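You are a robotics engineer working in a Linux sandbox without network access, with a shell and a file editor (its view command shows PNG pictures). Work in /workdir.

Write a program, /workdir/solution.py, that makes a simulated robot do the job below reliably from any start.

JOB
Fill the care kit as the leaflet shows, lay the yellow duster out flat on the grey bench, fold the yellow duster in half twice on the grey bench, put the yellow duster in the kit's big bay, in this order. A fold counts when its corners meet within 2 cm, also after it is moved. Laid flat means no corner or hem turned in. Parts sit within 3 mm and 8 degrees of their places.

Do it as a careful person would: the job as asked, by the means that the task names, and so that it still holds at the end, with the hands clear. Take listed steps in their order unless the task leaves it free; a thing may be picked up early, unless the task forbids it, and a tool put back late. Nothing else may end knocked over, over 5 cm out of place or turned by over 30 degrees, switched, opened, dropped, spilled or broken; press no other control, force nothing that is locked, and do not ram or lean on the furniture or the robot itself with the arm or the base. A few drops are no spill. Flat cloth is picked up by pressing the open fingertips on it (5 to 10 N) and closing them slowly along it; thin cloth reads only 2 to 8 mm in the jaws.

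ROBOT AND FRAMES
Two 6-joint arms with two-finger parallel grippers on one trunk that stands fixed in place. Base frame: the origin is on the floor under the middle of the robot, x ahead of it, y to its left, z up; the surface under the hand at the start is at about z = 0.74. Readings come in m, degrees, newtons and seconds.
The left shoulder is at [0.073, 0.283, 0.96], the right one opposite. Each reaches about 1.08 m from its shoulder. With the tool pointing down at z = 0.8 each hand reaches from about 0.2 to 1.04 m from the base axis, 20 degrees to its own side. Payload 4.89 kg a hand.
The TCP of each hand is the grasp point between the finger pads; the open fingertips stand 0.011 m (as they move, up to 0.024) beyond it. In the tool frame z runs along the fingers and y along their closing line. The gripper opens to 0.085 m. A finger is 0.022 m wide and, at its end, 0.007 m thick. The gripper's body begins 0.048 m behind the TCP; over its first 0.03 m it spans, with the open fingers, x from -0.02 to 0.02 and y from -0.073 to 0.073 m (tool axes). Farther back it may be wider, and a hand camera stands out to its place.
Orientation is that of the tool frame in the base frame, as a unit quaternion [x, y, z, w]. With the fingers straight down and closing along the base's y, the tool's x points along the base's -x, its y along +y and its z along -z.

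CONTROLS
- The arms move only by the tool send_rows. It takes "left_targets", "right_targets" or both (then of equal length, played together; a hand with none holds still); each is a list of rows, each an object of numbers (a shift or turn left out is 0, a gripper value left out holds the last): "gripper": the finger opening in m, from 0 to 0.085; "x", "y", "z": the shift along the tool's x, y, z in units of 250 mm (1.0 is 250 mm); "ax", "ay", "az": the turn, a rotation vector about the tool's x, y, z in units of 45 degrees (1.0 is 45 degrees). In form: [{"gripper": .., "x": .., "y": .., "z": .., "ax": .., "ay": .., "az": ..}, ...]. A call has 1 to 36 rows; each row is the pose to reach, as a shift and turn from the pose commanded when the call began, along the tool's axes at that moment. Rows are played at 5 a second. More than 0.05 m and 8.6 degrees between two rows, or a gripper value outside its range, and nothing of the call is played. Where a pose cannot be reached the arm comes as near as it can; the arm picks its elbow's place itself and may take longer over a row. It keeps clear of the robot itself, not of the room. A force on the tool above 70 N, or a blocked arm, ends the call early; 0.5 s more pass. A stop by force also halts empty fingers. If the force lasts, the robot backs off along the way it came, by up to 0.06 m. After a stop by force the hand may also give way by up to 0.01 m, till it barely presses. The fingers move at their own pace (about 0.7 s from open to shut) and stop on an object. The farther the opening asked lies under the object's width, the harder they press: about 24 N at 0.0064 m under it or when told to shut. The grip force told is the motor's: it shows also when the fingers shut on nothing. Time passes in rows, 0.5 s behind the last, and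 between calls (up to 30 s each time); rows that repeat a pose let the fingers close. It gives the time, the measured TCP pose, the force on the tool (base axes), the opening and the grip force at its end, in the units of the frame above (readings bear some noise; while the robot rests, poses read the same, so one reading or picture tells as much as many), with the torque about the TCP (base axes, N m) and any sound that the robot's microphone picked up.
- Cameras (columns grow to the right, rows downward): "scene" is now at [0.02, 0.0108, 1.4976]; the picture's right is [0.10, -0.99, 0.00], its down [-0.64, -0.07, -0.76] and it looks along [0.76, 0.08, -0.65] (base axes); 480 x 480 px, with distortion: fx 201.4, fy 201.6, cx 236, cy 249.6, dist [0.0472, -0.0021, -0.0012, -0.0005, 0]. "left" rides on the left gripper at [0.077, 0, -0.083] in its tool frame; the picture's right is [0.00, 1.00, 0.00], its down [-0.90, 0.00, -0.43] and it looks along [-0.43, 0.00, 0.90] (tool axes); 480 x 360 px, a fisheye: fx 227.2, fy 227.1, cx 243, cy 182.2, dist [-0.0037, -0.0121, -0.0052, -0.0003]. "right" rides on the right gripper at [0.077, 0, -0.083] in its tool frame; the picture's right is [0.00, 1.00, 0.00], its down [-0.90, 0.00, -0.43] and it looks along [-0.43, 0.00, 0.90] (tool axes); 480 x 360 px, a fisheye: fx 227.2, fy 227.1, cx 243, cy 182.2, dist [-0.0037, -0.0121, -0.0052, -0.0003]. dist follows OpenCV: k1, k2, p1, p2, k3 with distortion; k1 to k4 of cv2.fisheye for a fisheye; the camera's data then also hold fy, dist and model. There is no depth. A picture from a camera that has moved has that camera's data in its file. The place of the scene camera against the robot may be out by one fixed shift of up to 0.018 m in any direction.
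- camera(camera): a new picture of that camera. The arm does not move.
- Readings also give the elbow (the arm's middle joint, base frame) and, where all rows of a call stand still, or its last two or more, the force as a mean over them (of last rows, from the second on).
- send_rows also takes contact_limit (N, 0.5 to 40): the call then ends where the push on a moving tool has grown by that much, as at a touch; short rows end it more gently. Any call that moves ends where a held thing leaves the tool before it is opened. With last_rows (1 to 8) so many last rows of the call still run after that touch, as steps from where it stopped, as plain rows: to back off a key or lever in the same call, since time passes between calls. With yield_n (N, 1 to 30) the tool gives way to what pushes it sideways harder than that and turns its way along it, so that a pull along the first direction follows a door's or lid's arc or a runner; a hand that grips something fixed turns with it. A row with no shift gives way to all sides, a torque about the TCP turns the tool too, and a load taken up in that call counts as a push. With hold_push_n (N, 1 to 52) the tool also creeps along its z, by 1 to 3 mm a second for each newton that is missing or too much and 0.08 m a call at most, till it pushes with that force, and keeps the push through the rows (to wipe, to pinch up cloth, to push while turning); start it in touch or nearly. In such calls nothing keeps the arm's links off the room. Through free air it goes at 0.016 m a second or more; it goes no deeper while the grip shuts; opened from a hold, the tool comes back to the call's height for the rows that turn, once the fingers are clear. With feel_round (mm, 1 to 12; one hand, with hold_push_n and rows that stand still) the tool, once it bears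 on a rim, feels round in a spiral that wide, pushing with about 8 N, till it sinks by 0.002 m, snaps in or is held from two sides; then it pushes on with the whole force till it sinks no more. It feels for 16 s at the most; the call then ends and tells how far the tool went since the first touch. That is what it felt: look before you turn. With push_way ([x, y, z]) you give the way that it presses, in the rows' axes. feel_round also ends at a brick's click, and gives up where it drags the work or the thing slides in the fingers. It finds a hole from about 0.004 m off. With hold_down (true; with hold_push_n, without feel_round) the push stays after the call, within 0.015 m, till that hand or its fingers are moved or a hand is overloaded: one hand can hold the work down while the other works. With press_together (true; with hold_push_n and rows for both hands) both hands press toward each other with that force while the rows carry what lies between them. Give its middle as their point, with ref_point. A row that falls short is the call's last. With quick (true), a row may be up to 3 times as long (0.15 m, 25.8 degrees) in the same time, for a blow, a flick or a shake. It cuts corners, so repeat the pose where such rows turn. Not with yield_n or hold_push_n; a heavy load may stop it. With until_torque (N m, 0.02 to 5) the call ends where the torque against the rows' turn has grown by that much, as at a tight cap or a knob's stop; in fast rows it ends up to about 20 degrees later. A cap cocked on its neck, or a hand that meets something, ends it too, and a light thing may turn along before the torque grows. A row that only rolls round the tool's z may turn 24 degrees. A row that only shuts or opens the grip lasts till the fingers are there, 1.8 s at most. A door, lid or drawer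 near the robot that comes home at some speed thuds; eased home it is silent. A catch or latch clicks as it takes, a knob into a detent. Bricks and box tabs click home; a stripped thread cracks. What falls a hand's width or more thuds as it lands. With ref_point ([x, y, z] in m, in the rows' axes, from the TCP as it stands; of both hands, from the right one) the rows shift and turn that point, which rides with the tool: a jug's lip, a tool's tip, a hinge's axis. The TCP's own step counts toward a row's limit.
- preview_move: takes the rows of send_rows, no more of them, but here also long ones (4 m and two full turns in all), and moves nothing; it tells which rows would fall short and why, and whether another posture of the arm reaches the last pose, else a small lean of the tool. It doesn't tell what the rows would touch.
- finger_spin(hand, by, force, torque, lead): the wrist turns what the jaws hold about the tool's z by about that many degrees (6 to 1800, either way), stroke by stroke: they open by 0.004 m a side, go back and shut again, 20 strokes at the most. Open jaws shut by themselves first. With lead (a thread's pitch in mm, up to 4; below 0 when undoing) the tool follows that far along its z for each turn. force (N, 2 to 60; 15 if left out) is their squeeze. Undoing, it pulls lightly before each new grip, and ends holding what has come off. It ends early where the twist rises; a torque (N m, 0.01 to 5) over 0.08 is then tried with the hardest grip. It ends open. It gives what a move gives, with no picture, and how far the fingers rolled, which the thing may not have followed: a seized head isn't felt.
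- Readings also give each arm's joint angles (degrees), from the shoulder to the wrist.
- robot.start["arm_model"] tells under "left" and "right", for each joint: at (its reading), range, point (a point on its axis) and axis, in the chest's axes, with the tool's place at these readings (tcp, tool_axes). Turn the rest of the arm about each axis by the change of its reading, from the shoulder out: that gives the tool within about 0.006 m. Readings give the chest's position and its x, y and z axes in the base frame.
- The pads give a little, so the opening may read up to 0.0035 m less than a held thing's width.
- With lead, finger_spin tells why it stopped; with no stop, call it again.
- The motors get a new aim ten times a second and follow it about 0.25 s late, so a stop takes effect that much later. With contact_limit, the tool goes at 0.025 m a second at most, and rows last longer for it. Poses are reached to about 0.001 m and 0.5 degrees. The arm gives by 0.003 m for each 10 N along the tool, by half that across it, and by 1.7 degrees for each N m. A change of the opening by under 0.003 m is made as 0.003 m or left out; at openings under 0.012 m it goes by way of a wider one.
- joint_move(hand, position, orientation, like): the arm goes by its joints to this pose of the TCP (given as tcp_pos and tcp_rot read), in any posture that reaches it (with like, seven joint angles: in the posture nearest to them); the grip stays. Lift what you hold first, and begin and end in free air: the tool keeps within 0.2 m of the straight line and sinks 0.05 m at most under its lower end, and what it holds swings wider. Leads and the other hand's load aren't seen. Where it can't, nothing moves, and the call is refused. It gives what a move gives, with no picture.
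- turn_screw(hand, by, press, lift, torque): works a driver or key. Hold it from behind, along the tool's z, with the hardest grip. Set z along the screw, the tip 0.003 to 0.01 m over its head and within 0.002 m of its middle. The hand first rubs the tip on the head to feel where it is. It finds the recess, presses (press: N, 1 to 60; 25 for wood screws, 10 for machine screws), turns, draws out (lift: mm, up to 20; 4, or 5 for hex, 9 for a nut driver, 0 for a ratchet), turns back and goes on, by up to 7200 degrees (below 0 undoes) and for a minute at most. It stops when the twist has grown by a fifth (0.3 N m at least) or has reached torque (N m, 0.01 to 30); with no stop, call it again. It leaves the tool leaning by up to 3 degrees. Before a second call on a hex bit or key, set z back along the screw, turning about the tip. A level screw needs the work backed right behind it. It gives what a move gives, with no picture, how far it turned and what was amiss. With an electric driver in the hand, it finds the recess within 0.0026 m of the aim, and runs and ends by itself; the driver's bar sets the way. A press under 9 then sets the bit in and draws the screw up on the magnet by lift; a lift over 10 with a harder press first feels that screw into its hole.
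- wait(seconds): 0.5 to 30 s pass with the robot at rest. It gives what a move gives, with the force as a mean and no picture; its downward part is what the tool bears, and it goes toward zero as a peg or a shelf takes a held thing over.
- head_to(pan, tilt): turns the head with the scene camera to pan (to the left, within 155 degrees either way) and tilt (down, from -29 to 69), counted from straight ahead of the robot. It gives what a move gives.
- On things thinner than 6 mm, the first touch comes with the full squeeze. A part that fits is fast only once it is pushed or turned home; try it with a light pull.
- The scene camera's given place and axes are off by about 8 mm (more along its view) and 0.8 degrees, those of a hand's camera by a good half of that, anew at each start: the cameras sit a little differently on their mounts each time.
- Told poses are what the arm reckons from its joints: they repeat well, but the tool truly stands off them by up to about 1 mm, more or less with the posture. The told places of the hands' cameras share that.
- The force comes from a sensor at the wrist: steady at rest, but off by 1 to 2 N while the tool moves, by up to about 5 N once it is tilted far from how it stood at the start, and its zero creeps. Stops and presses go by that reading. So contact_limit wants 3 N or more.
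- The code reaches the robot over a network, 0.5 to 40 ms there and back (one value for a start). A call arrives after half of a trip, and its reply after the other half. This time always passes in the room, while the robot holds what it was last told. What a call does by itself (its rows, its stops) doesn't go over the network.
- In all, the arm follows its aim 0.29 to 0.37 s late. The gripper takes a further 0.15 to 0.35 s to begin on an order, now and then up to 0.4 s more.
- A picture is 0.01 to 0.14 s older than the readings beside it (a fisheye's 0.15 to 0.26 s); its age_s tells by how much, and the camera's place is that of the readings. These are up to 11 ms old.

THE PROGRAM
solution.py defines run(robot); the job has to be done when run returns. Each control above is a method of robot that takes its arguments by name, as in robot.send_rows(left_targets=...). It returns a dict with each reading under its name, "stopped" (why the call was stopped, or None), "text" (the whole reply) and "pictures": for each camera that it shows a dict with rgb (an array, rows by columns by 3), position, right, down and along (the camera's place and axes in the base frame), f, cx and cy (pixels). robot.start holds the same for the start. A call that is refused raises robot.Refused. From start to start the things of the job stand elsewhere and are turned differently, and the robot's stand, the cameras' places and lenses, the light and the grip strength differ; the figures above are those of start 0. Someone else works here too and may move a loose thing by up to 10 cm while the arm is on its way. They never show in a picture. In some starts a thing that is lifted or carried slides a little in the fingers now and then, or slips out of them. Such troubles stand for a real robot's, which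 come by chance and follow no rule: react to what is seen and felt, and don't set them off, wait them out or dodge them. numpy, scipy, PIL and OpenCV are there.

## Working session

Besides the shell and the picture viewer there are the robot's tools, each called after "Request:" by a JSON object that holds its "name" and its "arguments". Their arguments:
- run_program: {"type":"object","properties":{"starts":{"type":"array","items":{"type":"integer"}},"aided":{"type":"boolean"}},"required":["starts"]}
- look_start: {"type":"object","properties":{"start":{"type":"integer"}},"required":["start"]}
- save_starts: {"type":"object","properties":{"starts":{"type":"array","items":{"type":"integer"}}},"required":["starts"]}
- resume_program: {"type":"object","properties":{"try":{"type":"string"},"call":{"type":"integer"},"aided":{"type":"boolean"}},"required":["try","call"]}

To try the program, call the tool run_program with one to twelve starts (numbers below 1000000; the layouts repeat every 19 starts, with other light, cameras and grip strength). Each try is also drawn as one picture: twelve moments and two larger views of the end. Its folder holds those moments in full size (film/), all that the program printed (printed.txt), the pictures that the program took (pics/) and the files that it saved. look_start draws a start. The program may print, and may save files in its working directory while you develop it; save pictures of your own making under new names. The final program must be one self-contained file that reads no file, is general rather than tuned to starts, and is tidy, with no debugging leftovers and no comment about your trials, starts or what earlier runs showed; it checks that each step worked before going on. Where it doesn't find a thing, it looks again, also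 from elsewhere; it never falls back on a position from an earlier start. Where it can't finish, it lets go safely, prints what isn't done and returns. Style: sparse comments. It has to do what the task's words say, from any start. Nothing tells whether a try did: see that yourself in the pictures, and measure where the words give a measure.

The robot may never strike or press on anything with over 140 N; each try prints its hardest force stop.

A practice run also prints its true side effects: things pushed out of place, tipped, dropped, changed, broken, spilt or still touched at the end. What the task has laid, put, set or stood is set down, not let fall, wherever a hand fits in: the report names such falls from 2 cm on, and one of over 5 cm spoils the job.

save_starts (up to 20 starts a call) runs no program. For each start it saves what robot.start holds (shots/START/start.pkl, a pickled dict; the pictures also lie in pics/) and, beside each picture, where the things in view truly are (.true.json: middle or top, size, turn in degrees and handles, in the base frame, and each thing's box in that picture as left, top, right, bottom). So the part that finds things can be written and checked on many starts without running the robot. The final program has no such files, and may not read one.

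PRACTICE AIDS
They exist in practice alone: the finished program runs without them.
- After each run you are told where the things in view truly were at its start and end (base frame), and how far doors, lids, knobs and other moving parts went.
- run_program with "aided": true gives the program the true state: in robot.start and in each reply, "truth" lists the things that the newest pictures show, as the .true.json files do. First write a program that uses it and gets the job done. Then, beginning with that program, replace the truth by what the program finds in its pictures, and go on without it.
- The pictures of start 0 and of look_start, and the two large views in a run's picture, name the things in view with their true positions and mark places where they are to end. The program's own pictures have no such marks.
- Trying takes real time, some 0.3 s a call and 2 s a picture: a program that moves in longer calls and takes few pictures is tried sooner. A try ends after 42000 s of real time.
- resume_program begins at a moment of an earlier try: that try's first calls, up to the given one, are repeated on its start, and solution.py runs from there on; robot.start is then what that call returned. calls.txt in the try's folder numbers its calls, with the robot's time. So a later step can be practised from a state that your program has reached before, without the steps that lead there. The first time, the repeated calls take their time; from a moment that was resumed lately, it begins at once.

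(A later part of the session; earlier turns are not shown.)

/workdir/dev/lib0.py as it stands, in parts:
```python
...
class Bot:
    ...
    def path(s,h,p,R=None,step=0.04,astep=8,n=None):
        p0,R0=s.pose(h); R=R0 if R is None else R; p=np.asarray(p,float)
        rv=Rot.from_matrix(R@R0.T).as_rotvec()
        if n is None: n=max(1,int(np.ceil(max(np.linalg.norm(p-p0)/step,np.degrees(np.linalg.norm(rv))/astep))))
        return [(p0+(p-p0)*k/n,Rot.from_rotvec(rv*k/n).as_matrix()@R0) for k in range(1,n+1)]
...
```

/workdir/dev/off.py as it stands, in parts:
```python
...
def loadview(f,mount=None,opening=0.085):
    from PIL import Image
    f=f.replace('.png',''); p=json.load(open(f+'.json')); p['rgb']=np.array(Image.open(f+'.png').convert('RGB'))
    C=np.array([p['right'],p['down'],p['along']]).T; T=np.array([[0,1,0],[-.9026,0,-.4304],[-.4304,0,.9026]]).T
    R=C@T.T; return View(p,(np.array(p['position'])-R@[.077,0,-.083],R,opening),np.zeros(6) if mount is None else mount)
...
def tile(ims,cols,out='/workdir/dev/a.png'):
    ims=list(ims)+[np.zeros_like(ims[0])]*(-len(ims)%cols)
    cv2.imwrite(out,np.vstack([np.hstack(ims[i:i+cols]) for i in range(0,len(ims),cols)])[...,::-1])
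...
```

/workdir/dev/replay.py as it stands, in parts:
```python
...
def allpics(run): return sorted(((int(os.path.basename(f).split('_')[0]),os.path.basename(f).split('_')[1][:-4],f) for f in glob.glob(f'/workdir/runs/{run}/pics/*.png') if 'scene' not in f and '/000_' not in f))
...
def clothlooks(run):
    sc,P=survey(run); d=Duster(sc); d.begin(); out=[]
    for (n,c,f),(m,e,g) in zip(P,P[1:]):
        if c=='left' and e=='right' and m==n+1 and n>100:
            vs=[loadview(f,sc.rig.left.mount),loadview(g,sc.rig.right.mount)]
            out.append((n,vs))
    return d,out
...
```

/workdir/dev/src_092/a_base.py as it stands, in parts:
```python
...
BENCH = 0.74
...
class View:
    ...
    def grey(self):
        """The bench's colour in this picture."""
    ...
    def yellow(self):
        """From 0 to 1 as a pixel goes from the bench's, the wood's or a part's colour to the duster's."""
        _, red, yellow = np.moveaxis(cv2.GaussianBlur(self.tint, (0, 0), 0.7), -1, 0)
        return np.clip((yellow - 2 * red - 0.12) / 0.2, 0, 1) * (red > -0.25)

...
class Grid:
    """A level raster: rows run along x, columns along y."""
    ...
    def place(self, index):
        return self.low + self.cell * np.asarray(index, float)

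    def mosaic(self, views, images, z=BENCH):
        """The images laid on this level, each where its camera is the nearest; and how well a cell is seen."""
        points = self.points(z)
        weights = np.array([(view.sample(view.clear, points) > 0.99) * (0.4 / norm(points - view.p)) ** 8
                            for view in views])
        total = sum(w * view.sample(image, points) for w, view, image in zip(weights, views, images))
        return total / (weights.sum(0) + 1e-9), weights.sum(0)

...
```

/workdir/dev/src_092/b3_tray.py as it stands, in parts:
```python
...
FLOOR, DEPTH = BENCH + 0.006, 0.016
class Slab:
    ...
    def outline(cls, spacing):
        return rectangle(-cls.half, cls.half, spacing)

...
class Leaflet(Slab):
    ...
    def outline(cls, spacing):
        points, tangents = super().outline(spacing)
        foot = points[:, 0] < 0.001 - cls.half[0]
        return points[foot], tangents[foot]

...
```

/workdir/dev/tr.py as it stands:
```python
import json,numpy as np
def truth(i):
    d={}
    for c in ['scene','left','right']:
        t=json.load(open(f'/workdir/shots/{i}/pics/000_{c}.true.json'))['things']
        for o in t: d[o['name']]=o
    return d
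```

```bash
cd /workdir && cat dev/replay.py && ls runs/092_start1027 && ls runs/092_start1027/pics | wc -l; cat src/c1_outline.py
```

```text
"""Offline look at the pictures of an unaided try: survey from its own pictures, then the cloth looks."""
from off import *
import os,re
def allpics(run): return sorted(((int(os.path.basename(f).split('_')[0]),os.path.basename(f).split('_')[1][:-4],f) for f in glob.glob(f'/workdir/runs/{run}/pics/*.png') if 'scene' not in f and '/000_' not in f))
def survey(run):
    cache=f'/workdir/runs/{run}/survey.pkl'
    rig=fake(lay(run)); sc=Scene(rig); P=allpics(run)
    if not os.path.exists(cache):
        q={'left':[f for n,c,f in P if c=='left'],'right':[f for n,c,f in P if c=='right']}
        def look(arm): return loadview(q[arm.side].pop(0),arm.mount)
        rig.look=look; rig.move=lambda *a,**k:None; sc.park=lambda a:None
        sc.views=lambda arm,wishes:[look(arm) for w in wishes]
        sc.survey()
        pickle.dump((rig.left.mount,rig.right.mount,sc.front,sc.end,[(t.p,heading(t.R[:,0])) for t in (sc.tray,sc.board,sc.leaflet)]),open(cache,'wb'))
    a,b,sc.front,sc.end,sl=pickle.load(open(cache,'rb')); rig.left.mount[:]=a; rig.right.mount[:]=b
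    sc.tray,sc.board,sc.leaflet=Tray(*sl[0]),Board(*sl[1]),Leaflet(*sl[2])
    sc.parts={n:sc.tray.seated(n) for n in HOLES}
    return sc,P
def clothlooks(run):
    sc,P=survey(run); d=Duster(sc); d.begin(); out=[]
    for (n,c,f),(m,e,g) in zip(P,P[1:]):
        if c=='left' and e=='right' and m==n+1 and n>100:
            vs=[loadview(f,sc.rig.left.mount),loadview(g,sc.rig.right.mount)]
            out.append((n,vs))
    return d,out
def pict(d,vs,z=BENCH+.002,sc=.5,label=''):
    g=Grid([d.front-.02,d.y-.24],[d.front+.4195,d.y+.2395],.001)
    im=np.dstack([g.mosaic(vs,[v.rgb[...,c].astype(np.float32) for v in vs],z)[0] for c in range(3)]).clip(0,255).astype(np.uint8)
    px=lambda p:tuple(int(v) for v in ((np.asarray(p[:2])-g.low)/g.cell)[::-1])
    try:
        o=d.outline(vs,.38,.44,z); cv2.polylines(im,[np.array([px(c) for c in o.points[::3]])],True,(0,0,255),1)
    except Trouble: pass
    im=cv2.resize(np.ascontiguousarray(im[::-1,::-1]),None,fx=sc,fy=sc,interpolation=cv2.INTER_AREA)
    cv2.putText(im,label,(2,12),0,.42,(255,255,255),1); return im
def flaws(o):
    corners,hull=o.corners(),cv2.convexHull(np.float32(o.points[:,:2]))
    dent=max(cv2.pointPolygonTest(hull,p[:2].tolist(),True) for p in o.points[::3])
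    blunt,bent=(norm(o.points-e[:,None]).min(1).max() for e in (corners,o.quad))
    return 'area %.2f whole %d sides %s dent %.1f blunt %.1f bent %.1f flat %d'%(o.area,o.whole,np.round(norm(corners-np.roll(corners,1,0))*1e3),dent*1e3,blunt*1e3,bent*1e3,o.is_flat(0))
if __name__=='__main__':
    ims=[]
    for run in sys.argv[3:]:
        run,_,ks=run.partition(':')
        d,L=clothlooks(run); print(run,d.front,d.y)
        if ks: L=[L[k] for q in ks.split(',') for k in (range(int(q.split('_')[0]),int(q.split('_')[1])+1) if '_' in q else [int(q)])]
        for k,(n,vs) in enumerate(L):
            try: print(k,n,flaws(d.outline(vs,.38,.44,BENCH+.002)))
            except Trouble as t: print(k,n,t)
            ims.append(pict(d,vs,sc=float(sys.argv[2]),label='%s %d'%(run[-4:],n)))
    tile(ims,int(sys.argv[1]))
calls.txt
film
film.png
pics
printed.txt
solution.py
324


# ---------------------------------------------------------------- seeing the duster

SIDE, LAYER, PINCH, TIP = 0.313, 0.00052, 0.044, fingertip(0)
TRIM, OVERHANG, FLANGE = 0.012, 0.018, 0.012

# The hands' way in the first fold: aside, height, lean. The lean keeps the upper half from overshooting the lower one.
LAYING = [(-0.19, 0.925, 45), (-0.19, 0.886, 45), (-0.07, 0.859, 45), (0.045, 0.775, 45), (0.07, 0.755, 0),
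          (0.07, 0.751, 0), (0.1, 0.751, 0)]

# The near fingertip's way round the overhanging edge: ahead of the bench's edge, above its top, opening, dip.
# It lifts the drooping layers straight before it slides in under them.
SCOOP = np.array([(-0.034, 0.012, 0.056, 0), (-0.032, -0.006, 0.08, 18), (-0.022, -0.03, 0.08, 35),
                  (-0.008, -0.032, 0.08, 35), (-0.003, -0.014, 0.08, 35), (-0.003, 0.004, 0.076, 35),
                  (-0.003, 0.017, 0.058, 35), (0.003, 0.014, 0.038, 33), (0.007, 0.009, 0.019, 30), (0.009, 0.007, 0, 28)])


class Outline:
    """The duster from above; its points run anticlockwise, a millimetre apart."""

    def __init__(self, views, grid, allowed, z, tray):
        yellow, seen = grid.mosaic(views, [view.yellow() for view in views], z)
        depth, _ = grid.mosaic(views, [view.tint[..., 2] for view in views], z)
        glaring_wood = (tray.outside(grid.xy) < 0.008) & (depth < 0.26)
        mask = cv2.morphologyEx(np.uint8((yellow > 0.5) & allowed & ~glaring_wood), cv2.MORPH_OPEN, np.ones((7, 7)))
        contours = cv2.findContours(mask, cv2.RETR_EXTERNAL, cv2.CHAIN_APPROX_NONE)[0]
        contour = max(contours, key=cv2.contourArea, default=None)
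        self.area = 0 if contour is None else cv2.contourArea(contour) * grid.cell ** 2 / SIDE ** 2
        if self.area < 0.04:
            raise Trouble("the duster is not in sight")
        self.grid, self.mask = grid, cv2.drawContours(np.zeros_like(mask), [contour], 0, 1, -1)
        self.open = cv2.erode(np.uint8((seen > 0) & allowed), np.ones((5, 5)), borderValue=0)
        raw = gaussian_filter1d(grid.place(contour[:, 0, ::-1]), 1.5, axis=0, mode="wrap")
        raw = raw if cv2.contourArea(np.float32(raw), True) > 0 else raw[::-1]
        run = np.cumsum(norm(raw - np.roll(raw, 1, 0)))
        steps = np.arange(0, run[-1], 0.001)
        self.points = np.column_stack([*(np.interp(steps, run, v, period=run[-1]) for v in raw.T), np.full(len(steps), z)])
        self.middle = at(grid.xy[self.mask > 0].mean(0), z)
        self.whole = self.holds(self.points, self.open).all()
        self.quad = self.quadrangle()

    def holds(self, points, mask=None):
        index = (points[..., :2] - self.grid.low) / self.grid.cell
        return pick(self.mask if mask is None else mask, index[..., ::-1]) > 0

    def stretch(self, i, j):
        return np.roll(self.points, -i, 0)[:(j - i) % len(self.points) + 1]

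    def angles(self, reach):
        """The inner angle at each point, between the points so many millimetres off."""
        a, b = (np.roll(self.points, s * reach, 0) - self.points for s in (-1, 1))
        return np.degrees(np.arctan2(np.cross(a, b)[:, 2], (a * b).sum(1))) % 360

    def tips(self):
        """The outline's corners, each with a mark from 0 to 1 for looking like a corner of the cloth."""
        near, middling, far = map(self.angles, (14, 28, 55))
        tips = np.flatnonzero((middling == minimum_filter1d(middling, 41, mode="wrap")) & (middling < 150))
        return [(k, np.exp(-(max(near[k] - 104, 0) / 16) ** 2 - ((middling[k] - 95) / 17) ** 2 - ((far[k] - 92) / 22) ** 2))
                for k in tips]

    def quadrangle(self):
        """Where straight lines along its four sides meet; the first side is the one nearest to the robot."""
        yaw = wrap(cv2.minAreaRect(np.float32(self.points[:, :2]))[2], 90)
        ends = [np.argmax(self.points @ toward(yaw + way)) for way in (135, 225, 315, 45)]
        lines = []
        for i, j in zip(ends, np.roll(ends, -1)):
            side = self.stretch(i, j if j != i else j + 2)
            side = side[len(side) // 12:len(side) - len(side) // 12, :2]
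            normal = np.linalg.svd(side - side.mean(0), full_matrices=False)[2][1]
            lines.append([*normal, normal @ side.mean(0)])
        pairs = np.stack([np.roll(lines, 1, 0), lines], 1)
        return np.array([at(np.linalg.lstsq(pair[:, :2], pair[:, 2], rcond=None)[0], self.middle[2]) for pair in pairs])

    def corners(self):
        """The quadrangle's corners, each moved to where the edges run that are close to it."""
        corners = []
        for k, corner in enumerate(self.quad):
            ways = unit(self.quad[[(k + 1) % 4, k - 1]] - corner)
            normals = np.cross(UP, ways)
            along, aside = ways @ (self.points - corner).T, normals @ (self.points - corner).T
            close = (along > 0.01) & (along < 0.035) & (abs(aside) < np.minimum(along, 0.025))
            shifts = (aside * close).sum(1) / np.maximum(close.sum(1), 1)
            corners.append(corner + np.linalg.lstsq(normals, shifts, rcond=None)[0])
        return np.array(corners)

    def sides(self):
        return norm(np.roll(self.quad, -1, 0) - self.quad)

    def is_flat(self, creases):
        """Whether it shows in full size, with no hem tucked in and no corner more cut off than creases explain."""
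        corners, hull = self.corners(), cv2.convexHull(np.float32(self.points[:, :2]))
        dent = max(cv2.pointPolygonTest(hull, p[:2].tolist(), True) for p in self.points[::3])
        blunt, bent = (norm(self.points - ends[:, None]).min(1).max() for ends in (corners, self.quad))
        return (self.whole and norm(corners - np.roll(corners, 1, 0)).min() > SIDE - 0.008 - creases
                and dent < 0.0065 + creases / 2 and blunt < 0.009 + creases / 2 and bent < 0.014 + creases)

    def footing(self, tip, along, inward, hem):
        """Where to pinch it near this tip: both fingertips on the cloth, or at least astride of it."""
        a, b = (v.reshape(-1, 1) for v in np.meshgrid(np.arange(0.014, 0.1, 0.002), np.arange(-0.03, 0.07, 0.002)))
        places = tip + a * along + b * inward
        pads = places[:, None] + [0.009 * s * along + 0.027 * t * inward for s in (-1, 0, 1) for t in (-1, 1)]
        bare = 1 - self.holds(pads).mean(1) + 9 * ~self.holds(places)
        return places[np.argmin((a + abs(b - 0.03 * hem)).ravel() + (0.3 if hem else 0.04) * bare)]

    def pairs(self, last):
        """Pairs of places to lift it by, the best first, as (places, inward, whether along a hem)."""
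        found = []
        for (i, first), (j, second) in itertools.permutations(self.tips(), 2):
            a, b = self.points[[i, j]]
            length, along = norm(b - a), unit(b - a)
            inward = np.cross(UP, along)
            bulge = abs((self.stretch(i, j) - a) @ inward).max()
            straight = bulge < 0.016 and (max(first, second) > 0.25 or length > 0.26) or bulge < 0.04 and self.area > 0.6
            hem = (straight and self.area > 0.25 and 0.16 < length < SIDE + 0.02
                   and self.holds(self.stretch(i, j), self.open).mean() > 0.7)
            worth = 0.6 * min(length, 0.3) + 0.06 * (first + second) - 0.1 * (length > 0.35 and self.area > 0.36)
            if hem:
                handy = 0.3 * inward @ last if self.area < 0.8 else 0.2 * min(inward @ last, 0) - 0.4 * max(inward[0], 0)
                worth = 0.3 + (0.4 + first + second) * min(length / 0.3, 1) ** 3 * (1 + handy - 15 * bulge)
            if hem and self.area > 0.92 and length > 0.27:
                # Always the right-hand hem: each comes in its turn, and none is creased over and over.
                worth = length + np.interp(heading(inward), [-180, -90, 0, 90], [4.3, 4.5, 3.7, 6.5], period=360)
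            if length > 0.13 and (hem or i < j):
                found.append((worth, (self.footing(a, along, inward, hem), self.footing(b, -along, inward, hem)), inward, hem))
        return [option[1:] for option in sorted(found, key=lambda option: -option[0])]

    def singles(self):
        """Places for one hand, as (place, closing line): near its corners first, then farther in."""
        tips = [self.points[k] for k, _ in sorted(self.tips(), key=lambda tip: -tip[1])]
        places = []
        for depth, tip in itertools.product((0.04, 0.075), tips):
            near = self.points[norm(self.points - tip) < 0.04]
            inward = unit(near.mean(0) - tip)
            places.append((tip + depth * inward, inward))
        places += [(self.middle, toward(way)) for way in (0, 90)]
        return [(place, way) for place, way in places if self.holds(place)]
```

```bash
cd /workdir/dev && timeout 550 python3 replay.py 6 0.55 092_start1026:-4,-3,-2,-1 092_start1029:-4,-3,-2,-1 092_start1031:-4,-3,-2,-1 2>&1 | cut -c1-140
```

```text
092_start1026 0.505 0.13033848410472204
0 372 area 0.52 whole 1 sides [321. 157. 320. 158.] dent 3.5 blunt 5.8 bent 8.9 flat 0
1 384 area 0.26 whole 1 sides [171. 156. 163. 153.] dent 42.2 blunt 2.3 bent 1.9 flat 0
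2 392 area 0.27 whole 1 sides [158. 163. 165. 159.] dent 1.7 blunt 5.8 bent 6.8 flat 0
3 411 area 0.26 whole 1 sides [165. 155. 160. 163.] dent 2.6 blunt 6.2 bent 6.7 flat 0
survey: the right camera's views do not agree
092_start1029 0.503 0.07972904625765365
0 553 area 0.49 whole 1 sides [315. 158. 319. 150.] dent 7.6 blunt 5.5 bent 6.4 flat 0
1 566 area 0.26 whole 1 sides [180. 151. 156. 157.] dent 39.5 blunt 3.7 bent 3.4 flat 0
2 573 area 0.25 whole 1 sides [159. 149. 155. 166.] dent 2.2 blunt 5.6 bent 6.9 flat 0
3 592 area 0.25 whole 1 sides [156. 161. 159. 152.] dent 2.3 blunt 5.5 bent 6.6 flat 0
092_start1031 0.355 0.08019017223858632
0 361 area 0.53 whole 1 sides [322. 161. 323. 163.] dent 1.9 blunt 5.3 bent 6.0 flat 0
1 374 area 0.27 whole 1 sides [176. 160. 166. 160.] dent 45.0 blunt 3.1 bent 3.5 flat 0
2 381 area 0.27 whole 1 sides [163. 166. 160. 164.] dent 1.8 blunt 4.1 bent 4.4 flat 0
3 400 area 0.27 whole 1 sides [160. 164. 164. 162.] dent 2.4 blunt 4.8 bent 5.1 flat 0
```

View /workdir/dev/a.png

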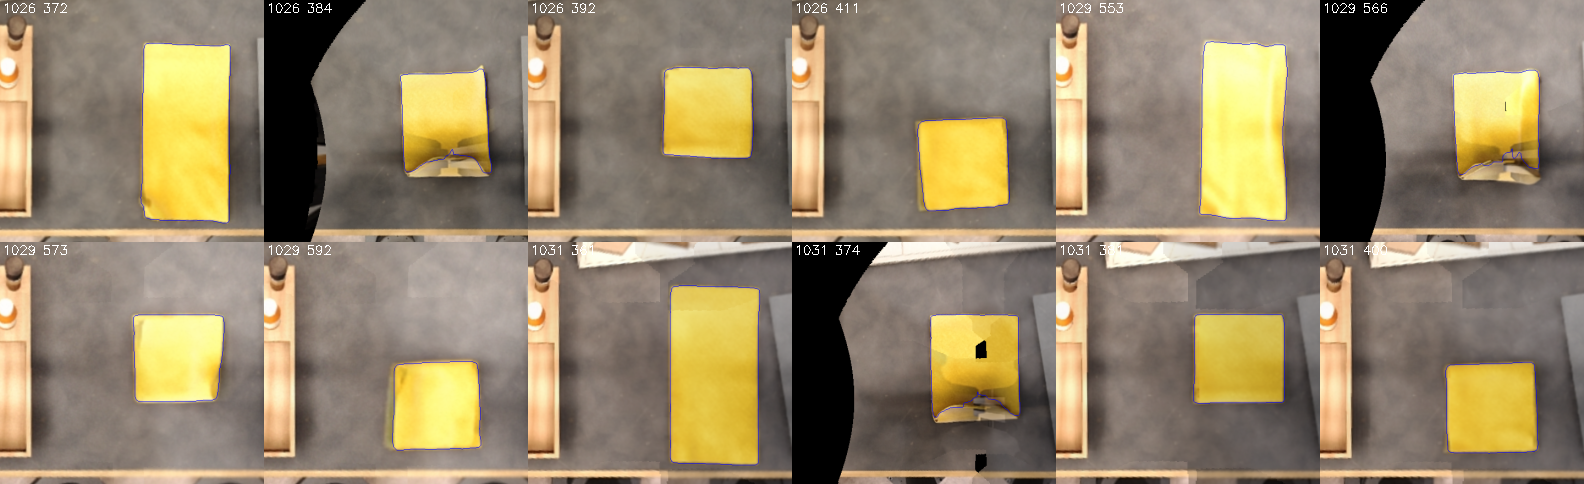

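```bash
cd /workdir/dev && cat > fin.py <<'EOF'
from replay import *
ims=[]
for run in sys.argv[1:]:
    d,L=clothlooks(run); P=allpics(run)
    def crop(v,c,z,label,half=.11):
        g=Grid([c[0]-half,c[1]-half],[c[0]+half-.0003,c[1]+half-.0003],.0006)
        im=np.dstack([g.mosaic([v],[v.rgb[...,k].astype(np.float32)],z)[0] for k in range(3)])
        b=im[...,1]; lo,hi=np.percentile(b[100:-100,100:-100],[0.5,99.5]); 
        im=np.clip((im-(lo-35))/(hi-lo+40)*255,0,255).astype(np.uint8)
        im=np.ascontiguousarray(im[::-1,::-1]); cv2.putText(im,label,(2,12),0,.45,(255,255,255),1); return im
    for k in (-2,-1):
        n,vs=L[k]; o=d.outline(vs,.38,.44,BENCH+.007)
        ims.append(crop(vs[0],o.middle,BENCH+.007,'%s %d L'%(run[-4:],n)))
        if k==-1: ims.append(crop(vs[1],o.middle,BENCH+.007,'%s %d R'%(run[-4:],n)))
    f=[f for m,c,f in P if m>n+1 and c=='left'][0]
    ims.append(crop(loadview(f,d.rig.left.mount),d.scene.tray.place((-.06,0),0),FLOOR+.007,os.path.basename(f)))
tile(ims,4)
EOF
timeout 550 python3 fin.py 092_start1026 092_start1029 092_start1031
```

```text
(no output)
```

View /workdir/dev/a.png

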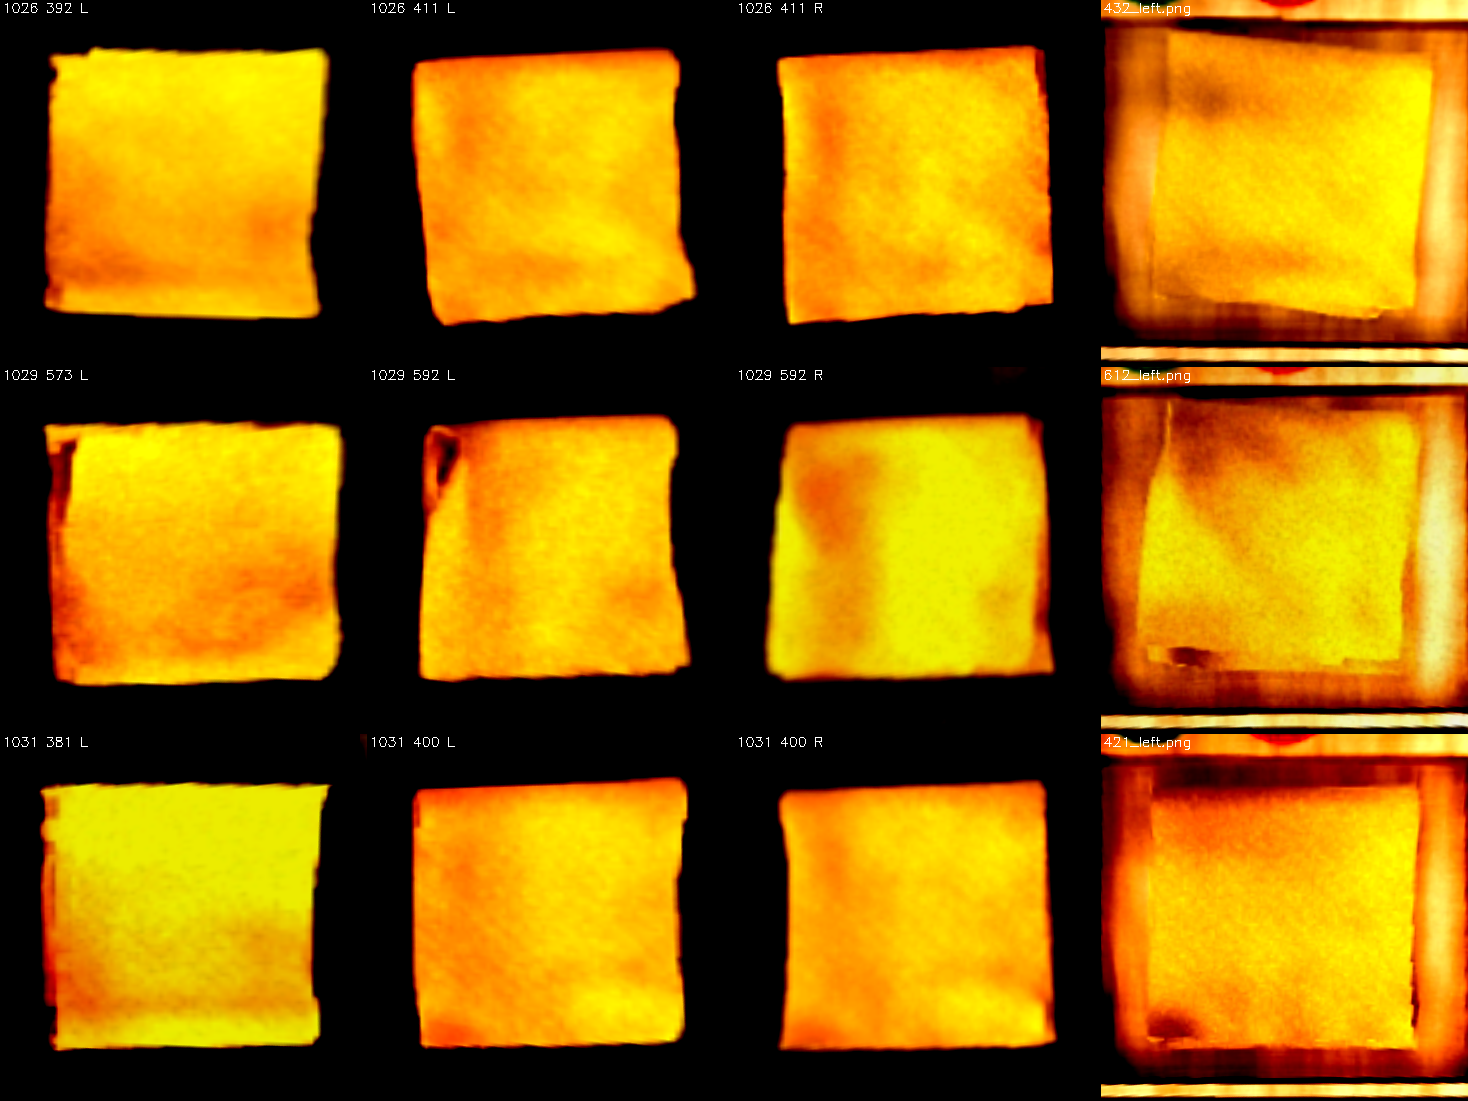

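```bash
cd /workdir/dev && timeout 570 python3 replay.py 10 0.36 092_start1027 2>&1 | cut -c1-110
```

```text
092_start1027 0.503 0.13000897117438864
0 270 area 0.21 whole 1 sides [135. 190. 164.  97.] dent 33.5 blunt 10.5 bent 25.9 flat 0
1 287 area 0.47 whole 1 sides [ 73. 247. 301. 421.] dent 22.2 blunt 17.9 bent 13.3 flat 0
2 305 area 0.47 whole 0 sides [263. 302. 411.  51.] dent 18.9 blunt 18.0 bent 12.7 flat 0
3 322 area 0.45 whole 1 sides [ 39. 254. 399. 278.] dent 13.1 blunt 8.8 bent 19.0 flat 0
4 338 area 0.25 whole 1 sides [369.  37. 289. 172.] dent 39.9 blunt 80.6 bent 80.6 flat 0
5 355 area 0.42 whole 1 sides [131. 253. 173. 377.] dent 20.6 blunt 62.0 bent 62.0 flat 0
6 372 area 0.92 whole 0 sides [305. 314. 281. 296.] dent 20.8 blunt 4.6 bent 11.2 flat 0
7 385 area 0.88 whole 0 sides [297. 307. 268. 294.] dent 35.2 blunt 3.1 bent 13.6 flat 0
8 402 area 0.91 whole 1 sides [289. 304. 276. 317.] dent 17.7 blunt 6.3 bent 13.3 flat 0
9 419 area 0.98 whole 1 sides [317. 416. 358. 229.] dent 60.4 blunt 103.3 bent 103.3 flat 0
10 436 area 1.00 whole 0 sides [319. 316. 300. 307.] dent 13.5 blunt 3.6 bent 4.2 flat 0
11 453 area 0.93 whole 1 sides [354. 318. 246. 335.] dent 56.7 blunt 38.6 bent 38.6 flat 0
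12 470 area 0.85 whole 1 sides [319. 317. 223. 326.] dent 25.1 blunt 8.3 bent 7.7 flat 0
13 487 area 0.91 whole 1 sides [298. 307. 259. 310.] dent 45.8 blunt 3.2 bent 36.1 flat 0
14 505 area 0.91 whole 1 sides [323. 317. 259. 314.] dent 73.8 blunt 5.9 bent 19.3 flat 0
15 522 area 0.99 whole 1 sides [317. 316. 296. 310.] dent 42.5 blunt 4.2 bent 14.1 flat 0
16 539 area 0.99 whole 1 sides [318. 409. 365. 215.] dent 55.1 blunt 96.1 bent 96.1 flat 0
17 555 area 0.97 whole 1 sides [321. 320. 260. 310.] dent 44.5 blunt 5.3 bent 27.0 flat 0
18 572 area 0.97 whole 1 sides [323. 318. 268. 308.] dent 55.7 blunt 4.3 bent 22.2 flat 0
19 589 area 0.92 whole 0 sides [364. 306. 223. 350.] dent 64.5 blunt 47.5 bent 47.5 flat 0
20 605 area 0.88 whole 1 sides [322. 320. 238. 323.] dent 45.9 blunt 38.5 bent 38.5 flat 0
21 622 area 0.91 whole 0 sides [287. 295. 270. 290.] dent 29.9 blunt 8.4 bent 27.5 flat 0
22 639 area 0.91 whole 0 sides [367. 311. 224. 347.] dent 59.7 blunt 48.4 bent 48.4 flat 0
23 655 area 1.01 whole 1 sides [321. 318. 313. 313.] dent 15.0 blunt 4.2 bent 4.4 flat 0
24 672 area 0.92 whole 1 sides [322. 315. 244. 316.] dent 63.0 blunt 3.7 bent 28.8 flat 0
25 688 area 0.94 whole 1 sides [285. 318. 298. 306.] dent 18.2 blunt 5.8 bent 7.6 flat 0
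26 705 area 0.90 whole 1 sides [343. 317. 244. 313.] dent 58.5 blunt 36.8 bent 36.8 flat 0
27 722 area 0.95 whole 1 sides [299. 389. 343. 235.] dent 48.7 blunt 72.0 bent 72.0 flat 0
28 740 area 0.98 whole 1 sides [318. 384. 332. 247.] dent 62.2 blunt 71.8 bent 71.8 flat 0
29 757 area 0.99 whole 1 sides [320. 315. 286. 313.] dent 36.6 blunt 5.0 bent 8.6 flat 0
30 773 area 0.98 whole 1 sides [321. 316. 295. 312.] dent 13.5 blunt 4.3 bent 5.7 flat 0
31 790 area 0.97 whole 1 sides [319. 398. 355. 228.] dent 61.0 blunt 84.8 bent 84.8 flat 0
32 806 area 0.96 whole 1 sides [321. 318. 257. 308.] dent 38.5 blunt 4.1 bent 30.7 flat 0
33 823 area 0.89 whole 1 sides [319. 318. 236. 322.] dent 25.9 blunt 7.0 bent 6.8 flat 0
34 839 area 1.01 whole 1 sides [315. 320. 315. 303.] dent 12.3 blunt 3.7 bent 6.4 flat 0
35 856 area 0.99 whole 1 sides [317. 401. 367. 212.] dent 54.8 blunt 87.5 bent 87.5 flat 0
36 872 area 0.98 whole 1 sides [317. 366. 322. 255.] dent 49.5 blunt 53.3 bent 53.3 flat 0
37 888 area 1.00 whole 0 sides [317. 312. 312. 317.] dent 11.7 blunt 4.4 bent 4.5 flat 0
38 905 area 1.00 whole 1 sides [316. 314. 314. 313.] dent 11.8 blunt 2.8 bent 4.1 flat 0
39 917 area 0.43 whole 1 sides [265. 161. 268. 152.] dent 16.6 blunt 2.6 bent 3.3 flat 0
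40 921 area 0.41 whole 1 sides [253. 161. 244. 155.] dent 22.7 blunt 2.6 bent 3.2 flat 0
41 937 area 1.00 whole 1 sides [316. 311. 313. 313.] dent 13.5 blunt 4.0 bent 4.5 flat 0
42 954 area 0.90 whole 1 sides [327. 315. 225. 330.] dent 60.8 blunt 9.2 bent 36.1 flat 0
43 970 area 0.95 whole 1 sides [286. 317. 300. 306.] dent 15.1 blunt 6.5 bent 11.7 flat 0
44 987 area 0.92 whole 1 sides [322. 330. 335. 235.] dent 52.1 blunt 54.6 bent 54.6 flat 0
45 1003 area 0.98 whole 1 sides [315. 387. 332. 240.] dent 56.3 blunt 68.5 bent 68.5 flat 0
46 1019 area 1.01 whole 1 sides [317. 320. 309. 312.] dent 16.0 blunt 3.7 bent 6.2 flat 0
47 1036 area 0.90 whole 1 sides [319. 314. 239. 314.] dent 50.8 blunt 4.4 bent 35.3 flat 0
48 1052 area 0.96 whole 1 sides [319. 320. 258. 310.] dent 50.7 blunt 3.4 bent 29.1 flat 0
49 1068 area 0.95 whole 1 sides [314. 318. 265. 309.] dent 59.4 blunt 4.3 bent 23.4 flat 0
50 1085 area 0.99 whole 0 sides [315. 376. 336. 242.] dent 49.5 blunt 62.7 bent 62.7 flat 0
51 1101 area 0.98 whole 1 sides [317. 415. 370. 217.] dent 58.1 blunt 100.6 bent 100.6 flat 0
52 1118 area 0.98 whole 1 sides [319. 319. 295. 315.] dent 18.2 blunt 4.8 bent 5.7 flat 0
53 1134 area 0.94 whole 1 sides [316. 318. 257. 302.] dent 56.0 blunt 3.7 bent 31.9 flat 0
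```

View /workdir/dev/a.png

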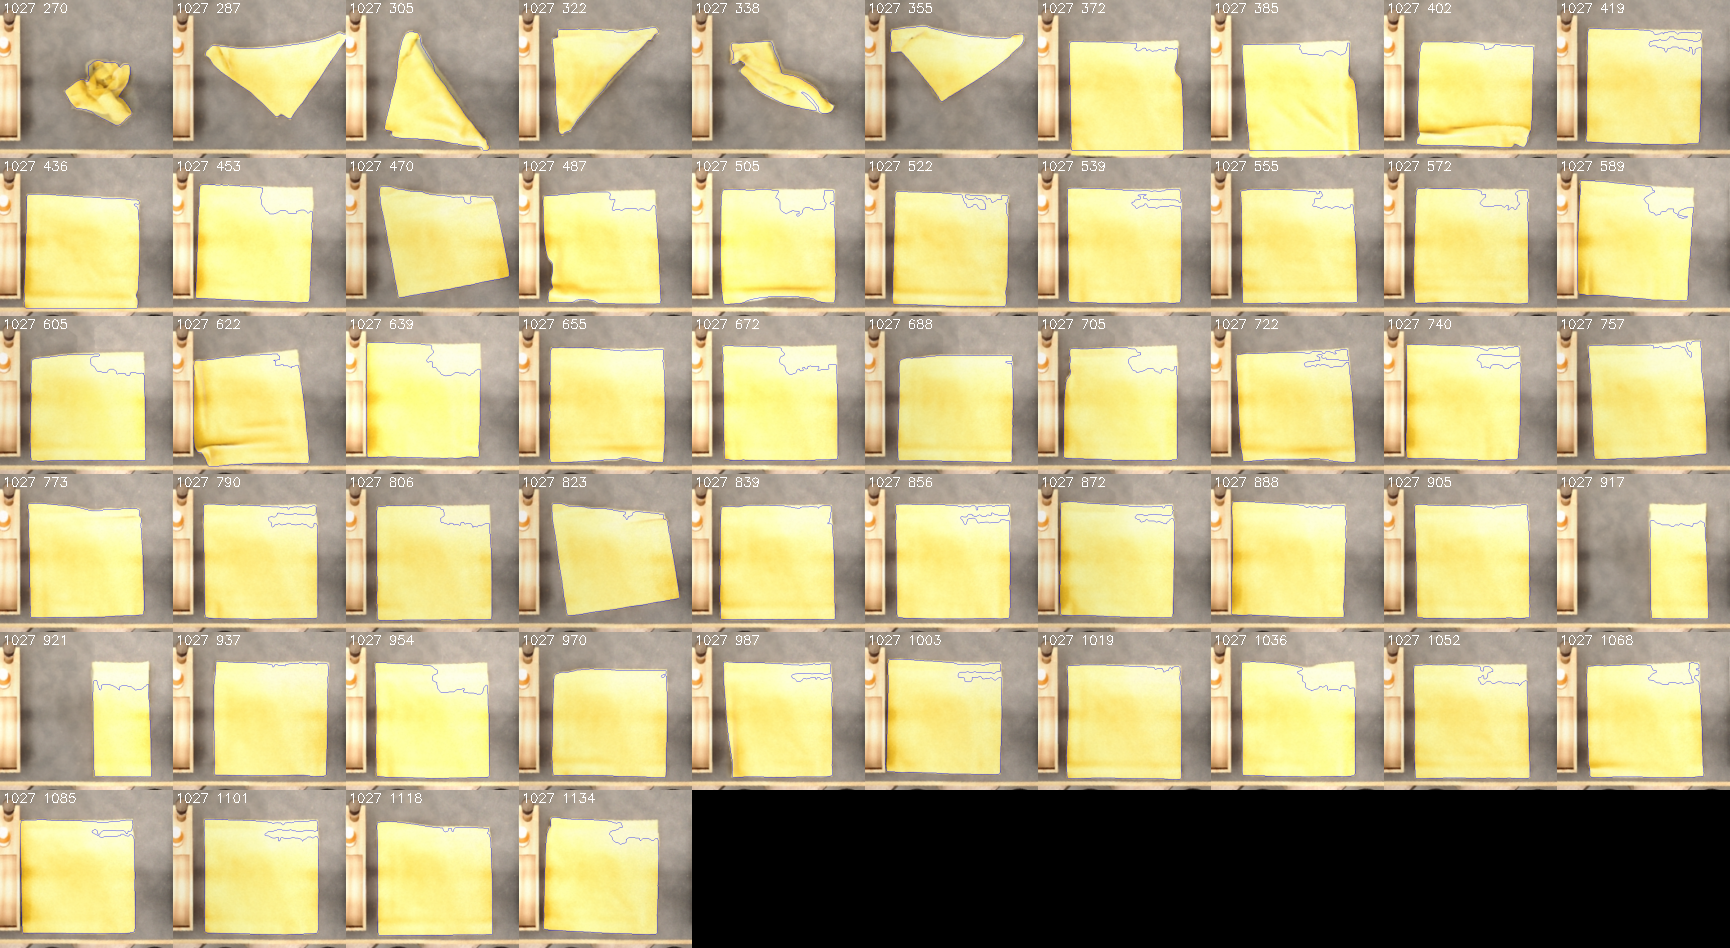

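```bash
cd /workdir && sed -n 60,175p src/a_base.py; grep -n "yellow()" src/*.py; cat dev/off.py
```

```text
def rotvec(R):
    return Rotation.from_matrix(R).as_rotvec()


def down(yaw=0.0, pitch=0.0):
    """Tool pointing down; at yaw 0 it closes along y, and pitch tips the fingers away from the camera."""
    return turn(UP, yaw) @ turn([0, 1, 0], 180 - pitch)


def fingertip(opening):
    """How far the fingertips stand beyond the TCP."""
    return 0.0571 * np.sqrt(1 - ((opening / 2 - 0.0048) / 0.0571) ** 2) - 0.0322


@functools.lru_cache(64)
def hand_boxes(opening):
    """Boxes (middles, half sizes) that fill the gripper, in the tool frame."""
    half, tip = opening / 2, fingertip(opening)
    finger = [(0.011, half, half + 0.0075, tip - 0.038, tip),
              (0.011, half, half + 0.015, tip - 0.045, tip - 0.018),
              (0.02, half - 0.004, half + 0.031, tip - 0.075, tip - 0.04),
              (0.02, 0, 0.05 + 0.55 * half, -0.11, -0.062)]
    boxes = [([-x, a, near], [x, b, far]) for x, *ys, near, far in finger for a, b in (ys, (-ys[1], -ys[0]))]
    boxes += [([-0.032, -0.04, -0.1], [0.032, 0.04, -0.07]), ([-0.045, -0.045, -0.3], [0.045, 0.045, -0.1]),
              ([0.03, -0.025, -0.125], [0.1, 0.025, -0.07]), ([-0.055, -0.03, -0.125], [-0.03, 0.03, -0.077])]
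    low, high = np.array(boxes).transpose(1, 0, 2)
    return (low + high) / 2, (high - low) / 2


# ---------------------------------------------------------------- cameras

# From shade to glare: the logarithms of brightness, red over green and green over blue, against the bench's grey.
COLOURS = {
    "cream": [(0.25, 0.08, 0.2), (0.55, 0.04, 0.13), (0.8, -0.03, 0.03), (1.15, -0.06, -0.02)],
    "white": [(0.4, 0.05, 0.06), (0.7, -0.06, -0.06), (1.1, -0.1, -0.07)],
    "orange": [(-0.9, 0.66, 0.75), (-0.2, 0.5, 1.15), (0.15, 0.33, 1.02), (0.5, 0.12, 0.62), (0.7, 0.07, 0.5)],
    "brown": [(-1.3, 0.34, 0.28), (-0.6, 0.58, 0.44), (0.15, 0.34, 0.38)],
    "black": [(-1.7, 0.07, 0.03), (-0.8, 0.12, 0.05), (-0.35, 0.12, 0.05)],
    "tan": [(-0.7, 0.35, 0.33), (-0.1, 0.27, 0.4), (0.3, 0.18, 0.33), (0.6, 0.07, 0.21), (0.8, 0.07, 0.21)],
    "steel": [(-0.5, 0.04, 0.08), (0.35, 0.04, 0.09)],
    "bristle": [(-1.4, 0.1, 0.07), (-0.5, 0.17, 0.13), (0.15, 0.12, 0.13)],
    "green": [(-0.9, -0.6, 0.42), (-0.1, -0.86, 0.42), (0.3, -0.5, 0.23), (0.7, -0.2, 0.06)],
    "olive": [(-0.9, 0.06, 0.2), (0.05, 0.03, 0.19)],
    "red": [(-0.9, 1, 0.17), (-0.3, 1.25, 0.2), (0.15, 0.68, 0.11), (0.55, 0.27, 0)],
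    "amber": [(-0.8, 0.66, 0.5), (-0.3, 0.6, 0.9), (0.1, 0.38, 0.85), (0.45, 0.17, 0.33)],
    "grey": [(-0.9, 0, 0), (0.3, 0, 0)],
}
TINT = np.float32([[1 / 3, 1, 0], [1 / 3, -1, 1], [1 / 3, 0, -1]])


def pick(image, uv):
    """The image's values at these pixels; 0 outside it."""
    flat = np.asarray(uv, np.float32).reshape(-1, 2)
    padded = np.resize(flat, (len(flat) // 1024 + 1, 1024, 2)) if len(flat) else np.zeros((1, 1, 2), np.float32)
    values = cv2.remap(image, padded, None, cv2.INTER_LINEAR).reshape(-1, *image.shape[2:])
    return values[:len(flat)].reshape(np.shape(uv)[:-1] + image.shape[2:])


class View:
    """A picture of a hand's fisheye camera; mount is a correction of the camera's place, in its own axes."""

    def __init__(self, picture, hand, mount):
        self.rgb = np.asarray(picture["rgb"])
        u, _, v = np.linalg.svd(np.array([picture["right"], picture["down"], picture["along"]], float).T)
        self.told = np.array(picture["position"], float), u @ v
        self.focal = np.array([picture["f"], picture["fy"]])
        self.middle = np.array([picture["cx"], picture["cy"]])
        self.k = np.array(picture["dist"], float)
        self.hand = hand
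        self.remount(mount)
        self.clear = self.unhidden()
        grey = self.grey()
        self.colour, self.ceiling = np.float32(self.rgb / grey), np.log(255 / grey + 0.12)
        self.tint = np.log(self.colour + 0.12) @ TINT
        self.matches = {}

    def unhidden(self):
        """1 where the picture shows the room, 0 on the gripper and at the rim."""
        p, R, opening = self.hand
        clear = np.zeros(self.rgb.shape[:2], np.uint8)
        cv2.circle(clear, tuple(self.middle.astype(int).tolist()), int(self.focal[0]), 1, -1)
        for middle, size in list(zip(*hand_boxes(opening)))[:-3]:
            box = p + (middle + CORNERS * (size + 0.002)) @ R.T
            cv2.fillConvexPoly(clear, cv2.convexHull(self.project(box).astype(np.int32)), 0)
        clear[[0, -1]] = clear[:, [0, -1]] = 0
        return cv2.erode(clear, np.ones((3, 3))).astype(np.float32)

    def grey(self):
        """The bench's colour in this picture."""
        pixels = cv2.blur(np.float32(self.rgb), (5, 5))[self.clear > 0][::7]
        pixels = pixels[(pixels.max(1) > 35) & (pixels.max(1) < 190)] + 1
        grey = np.ones(3)
        for tolerance in (0.25, 0.15, 0.1):
            tint = pixels / grey
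            spread = np.ptp(tint, axis=1) / tint.max(1)
            grey = np.median(pixels[spread <= max(tolerance, np.percentile(spread, 5))], 0)
        return grey

    def match(self, name):
        """Near 1 where the picture has this colour, or what overexposure leaves of it."""
        if name not in self.matches:
            scale = np.float32([0.16, 0.05, 0.06]) + np.float32([0, 0.1, 0.12]) * np.abs(COLOURS[name]).max(0)
            keys = np.minimum(COLOURS[name] @ np.linalg.inv(TINT), self.ceiling) @ TINT
            keys, tint = np.float32(keys / scale), np.float32(self.tint / scale)
            far = np.inf
            for a, b in zip(keys, keys[1:]):
                share = np.clip((tint - a) @ (b - a) / ((b - a) @ (b - a) + 1e-6), 0, 1)
                far = np.minimum(far, ((tint - a - share[..., None] * (b - a)) ** 2).sum(-1))
            self.matches[name] = np.exp(-0.5 * far)
        return self.matches[name]

    def yellow(self):
        """From 0 to 1 as a pixel goes from the bench's, the wood's or a part's colour to the duster's."""
        _, red, yellow = np.moveaxis(cv2.GaussianBlur(self.tint, (0, 0), 0.7), -1, 0)
        return np.clip((yellow - 2 * red - 0.12) / 0.2, 0, 1) * (red > -0.25)

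src/b4_scene.py:83:        yellow, _ = grid.mosaic(views, [view.yellow() for view in views], BENCH + 0.01)
src/c1_outline.py:23:        yellow, seen = grid.mosaic(views, [view.yellow() for view in views], z)
src/c2_duster.py:364:        hem = np.median(np.where(view.sample(view.yellow(), points) > 0.5, aside, aside.min()).max(1))
import pickle,glob,sys,types,json,numpy as np
sys.path.insert(0,'/workdir/dev')
np.set_printoptions(precision=4,suppress=True,linewidth=200)
exec('\n'.join(open(f).read() for f in sorted(glob.glob('/workdir/src/*.py'))))
def fake(i):
    r=types.SimpleNamespace(start=pickle.load(open(f'/workdir/shots/{i}/start.pkl','rb'))); return Rig(r)
def loadview(f,mount=None,opening=0.085):
    from PIL import Image
    f=f.replace('.png',''); p=json.load(open(f+'.json')); p['rgb']=np.array(Image.open(f+'.png').convert('RGB'))
    C=np.array([p['right'],p['down'],p['along']]).T; T=np.array([[0,1,0],[-.9026,0,-.4304],[-.4304,0,.9026]]).T
    R=C@T.T; return View(p,(np.array(p['position'])-R@[.077,0,-.083],R,opening),np.zeros(6) if mount is None else mount)
from tr import truth
N=['cream filler stick','orange filler stick','brown filler stick','black filler stick','round wax brush','green wax tin','red wax tin','oil bottle']
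def pics(run,cam): return sorted(glob.glob(f'/workdir/runs/{run}/pics/*_{cam}.png'))
def runs(prefix): return sorted((d.split('/')[-1] for d in glob.glob(f'/workdir/runs/{prefix}_*')),key=lambda s:int(s.split('start')[1]))
def lay(run): return int(run.split('start')[1])%19
def truepart(run,k):
    t=truth(lay(run))[N[k]]; ax=UP
    if t['tilt']>80: ax=toward(180 if lay(run)==12 else 0)
    return Part(list(SHAPES)[k],t['centre'],ax)
def overlay(v,things,sc=2,box=None):
    im=cv2.resize(v.rgb,None,fx=sc,fy=sc,interpolation=cv2.INTER_CUBIC)
    for t in things:
        p=t.edges(v.p)[0]
        for o in things: p=p[~o.hides(p,v.p)]
        for u in v.project(p): cv2.circle(im,tuple((((u+.5)*sc-.5)*8).astype(int).tolist()),4,(0,255,255),-1,shift=3)
    if box is not None:
        u=((v.project(box[0])+.5)*sc).astype(int); h=box[1]; im=np.pad(im,((h,h),(h,h),(0,0)))[max(u[1],0):max(u[1],0)+2*h,max(u[0],0):max(u[0],0)+2*h]; im=cv2.resize(im,(2*h,2*h)) if im.size else np.zeros((2*h,2*h,3),np.uint8)
    return im[::-1,::-1]
def tile(ims,cols,out='/workdir/dev/a.png'):
    ims=list(ims)+[np.zeros_like(ims[0])]*(-len(ims)%cols)
    cv2.imwrite(out,np.vstack([np.hstack(ims[i:i+cols]) for i in range(0,len(ims),cols)])[...,::-1])
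_truth=truth
def fulltruth(run):
    T=_truth(lay(run))
    for n,c,t in pickle.load(open(f'/workdir/runs/{run}/truthlog.pkl','rb')):
        for o in t or []: T.setdefault(o['name'],o)
    return T
```

```bash
cd /workdir/dev && cat > t20.py <<'EOF'
from off import *
ims=[]
for f in ['092_start1027/pics/705_left','092_start1027/pics/706_right','092_start1027/pics/922_right']:
    v=loadview('/workdir/runs/'+f); print(f,v.grey())
    ims+= [v.rgb,np.uint8(np.dstack([v.yellow()*255]*3)),np.uint8(np.dstack([np.clip(v.tint[...,2]*400,0,255)]*3))]
    m=(v.rgb[...,1]>225)&(v.clear>0)
    for u in range(60,420,30): print(u,v.rgb[150,u],v.tint[150,u].round(2),end=' | ')
    print()
tile(ims,3)
EOF
python3 t20.py
```

```text
092_start1027/pics/705_left [146.98 136.2  124.12]
60 [198 180 173] [ 0.39  0.02 -0.05] | 90 [161 150 141] [ 0.21 -0.   -0.03] | 120 [30 26 20] [-1.19  0.04  0.1 ] | 150 [236 211 162] [0.47 0.03 0.16] | 180 [243 227 125] [ 0.42 -0.01  0.46] | 210 [247 237 145] [ 0.49 -0.03  0.37] | 240 [246 234 136] [ 0.46 -0.02  0.41] | 270 [246 228 123] [ 0.42 -0.    0.48] | 300 [246 240 154] [ 0.51 -0.05  0.32] | 330 [174 162 120] [ 0.21 -0.    0.19] | 360 [155 145 131] [ 0.16 -0.01  0.01] | 390 [242 240 230] [ 0.63 -0.06 -0.05] | 
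092_start1027/pics/706_right [164.52 155.6  145.16]
60 [255 255 255] [ 0.57 -0.05 -0.06] | 90 [246 192 143] [0.29 0.18 0.2 ] | 120 [197 187 172] [ 0.27 -0.    0.01] | 150 [203 189 171] [0.28 0.01 0.03] | 180 [255 255 223] [ 0.53 -0.05  0.06] | 210 [255 255 194] [ 0.48 -0.05  0.19] | 240 [255 252 160] [ 0.42 -0.04  0.35] | 270 [255 255 171] [ 0.45 -0.05  0.3 ] | 300 [250 251 173] [ 0.44 -0.06  0.28] | 330 [173 159 146] [0.14 0.03 0.01] | 360 [233 210 191] [0.39 0.04 0.02] | 390 [219 193 181] [ 0.33  0.06 -0.  ] | 
092_start1027/pics/922_right [168.28 156.88 144.78]
60 [251 251 251] [ 0.55 -0.07 -0.07] | 90 [243 186 136] [0.26 0.18 0.21] | 120 [200 187 172] [ 0.27 -0.    0.  ] | 150 [205 190 175] [0.29 0.01 0.  ] | 180 [255 253 224] [ 0.52 -0.06  0.04] | 210 [255 255 195] [ 0.48 -0.07  0.17] | 240 [254 255 159] [ 0.41 -0.07  0.36] | 270 [255 255 169] [ 0.43 -0.07  0.3 ] | 300 [255 255 155] [ 0.41 -0.07  0.38] | 330 [172 154 139] [0.1  0.04 0.02] | 360 [238 212 197] [ 0.4   0.04 -0.01] | 390 [219 197 185] [ 0.34  0.03 -0.02] | 
```

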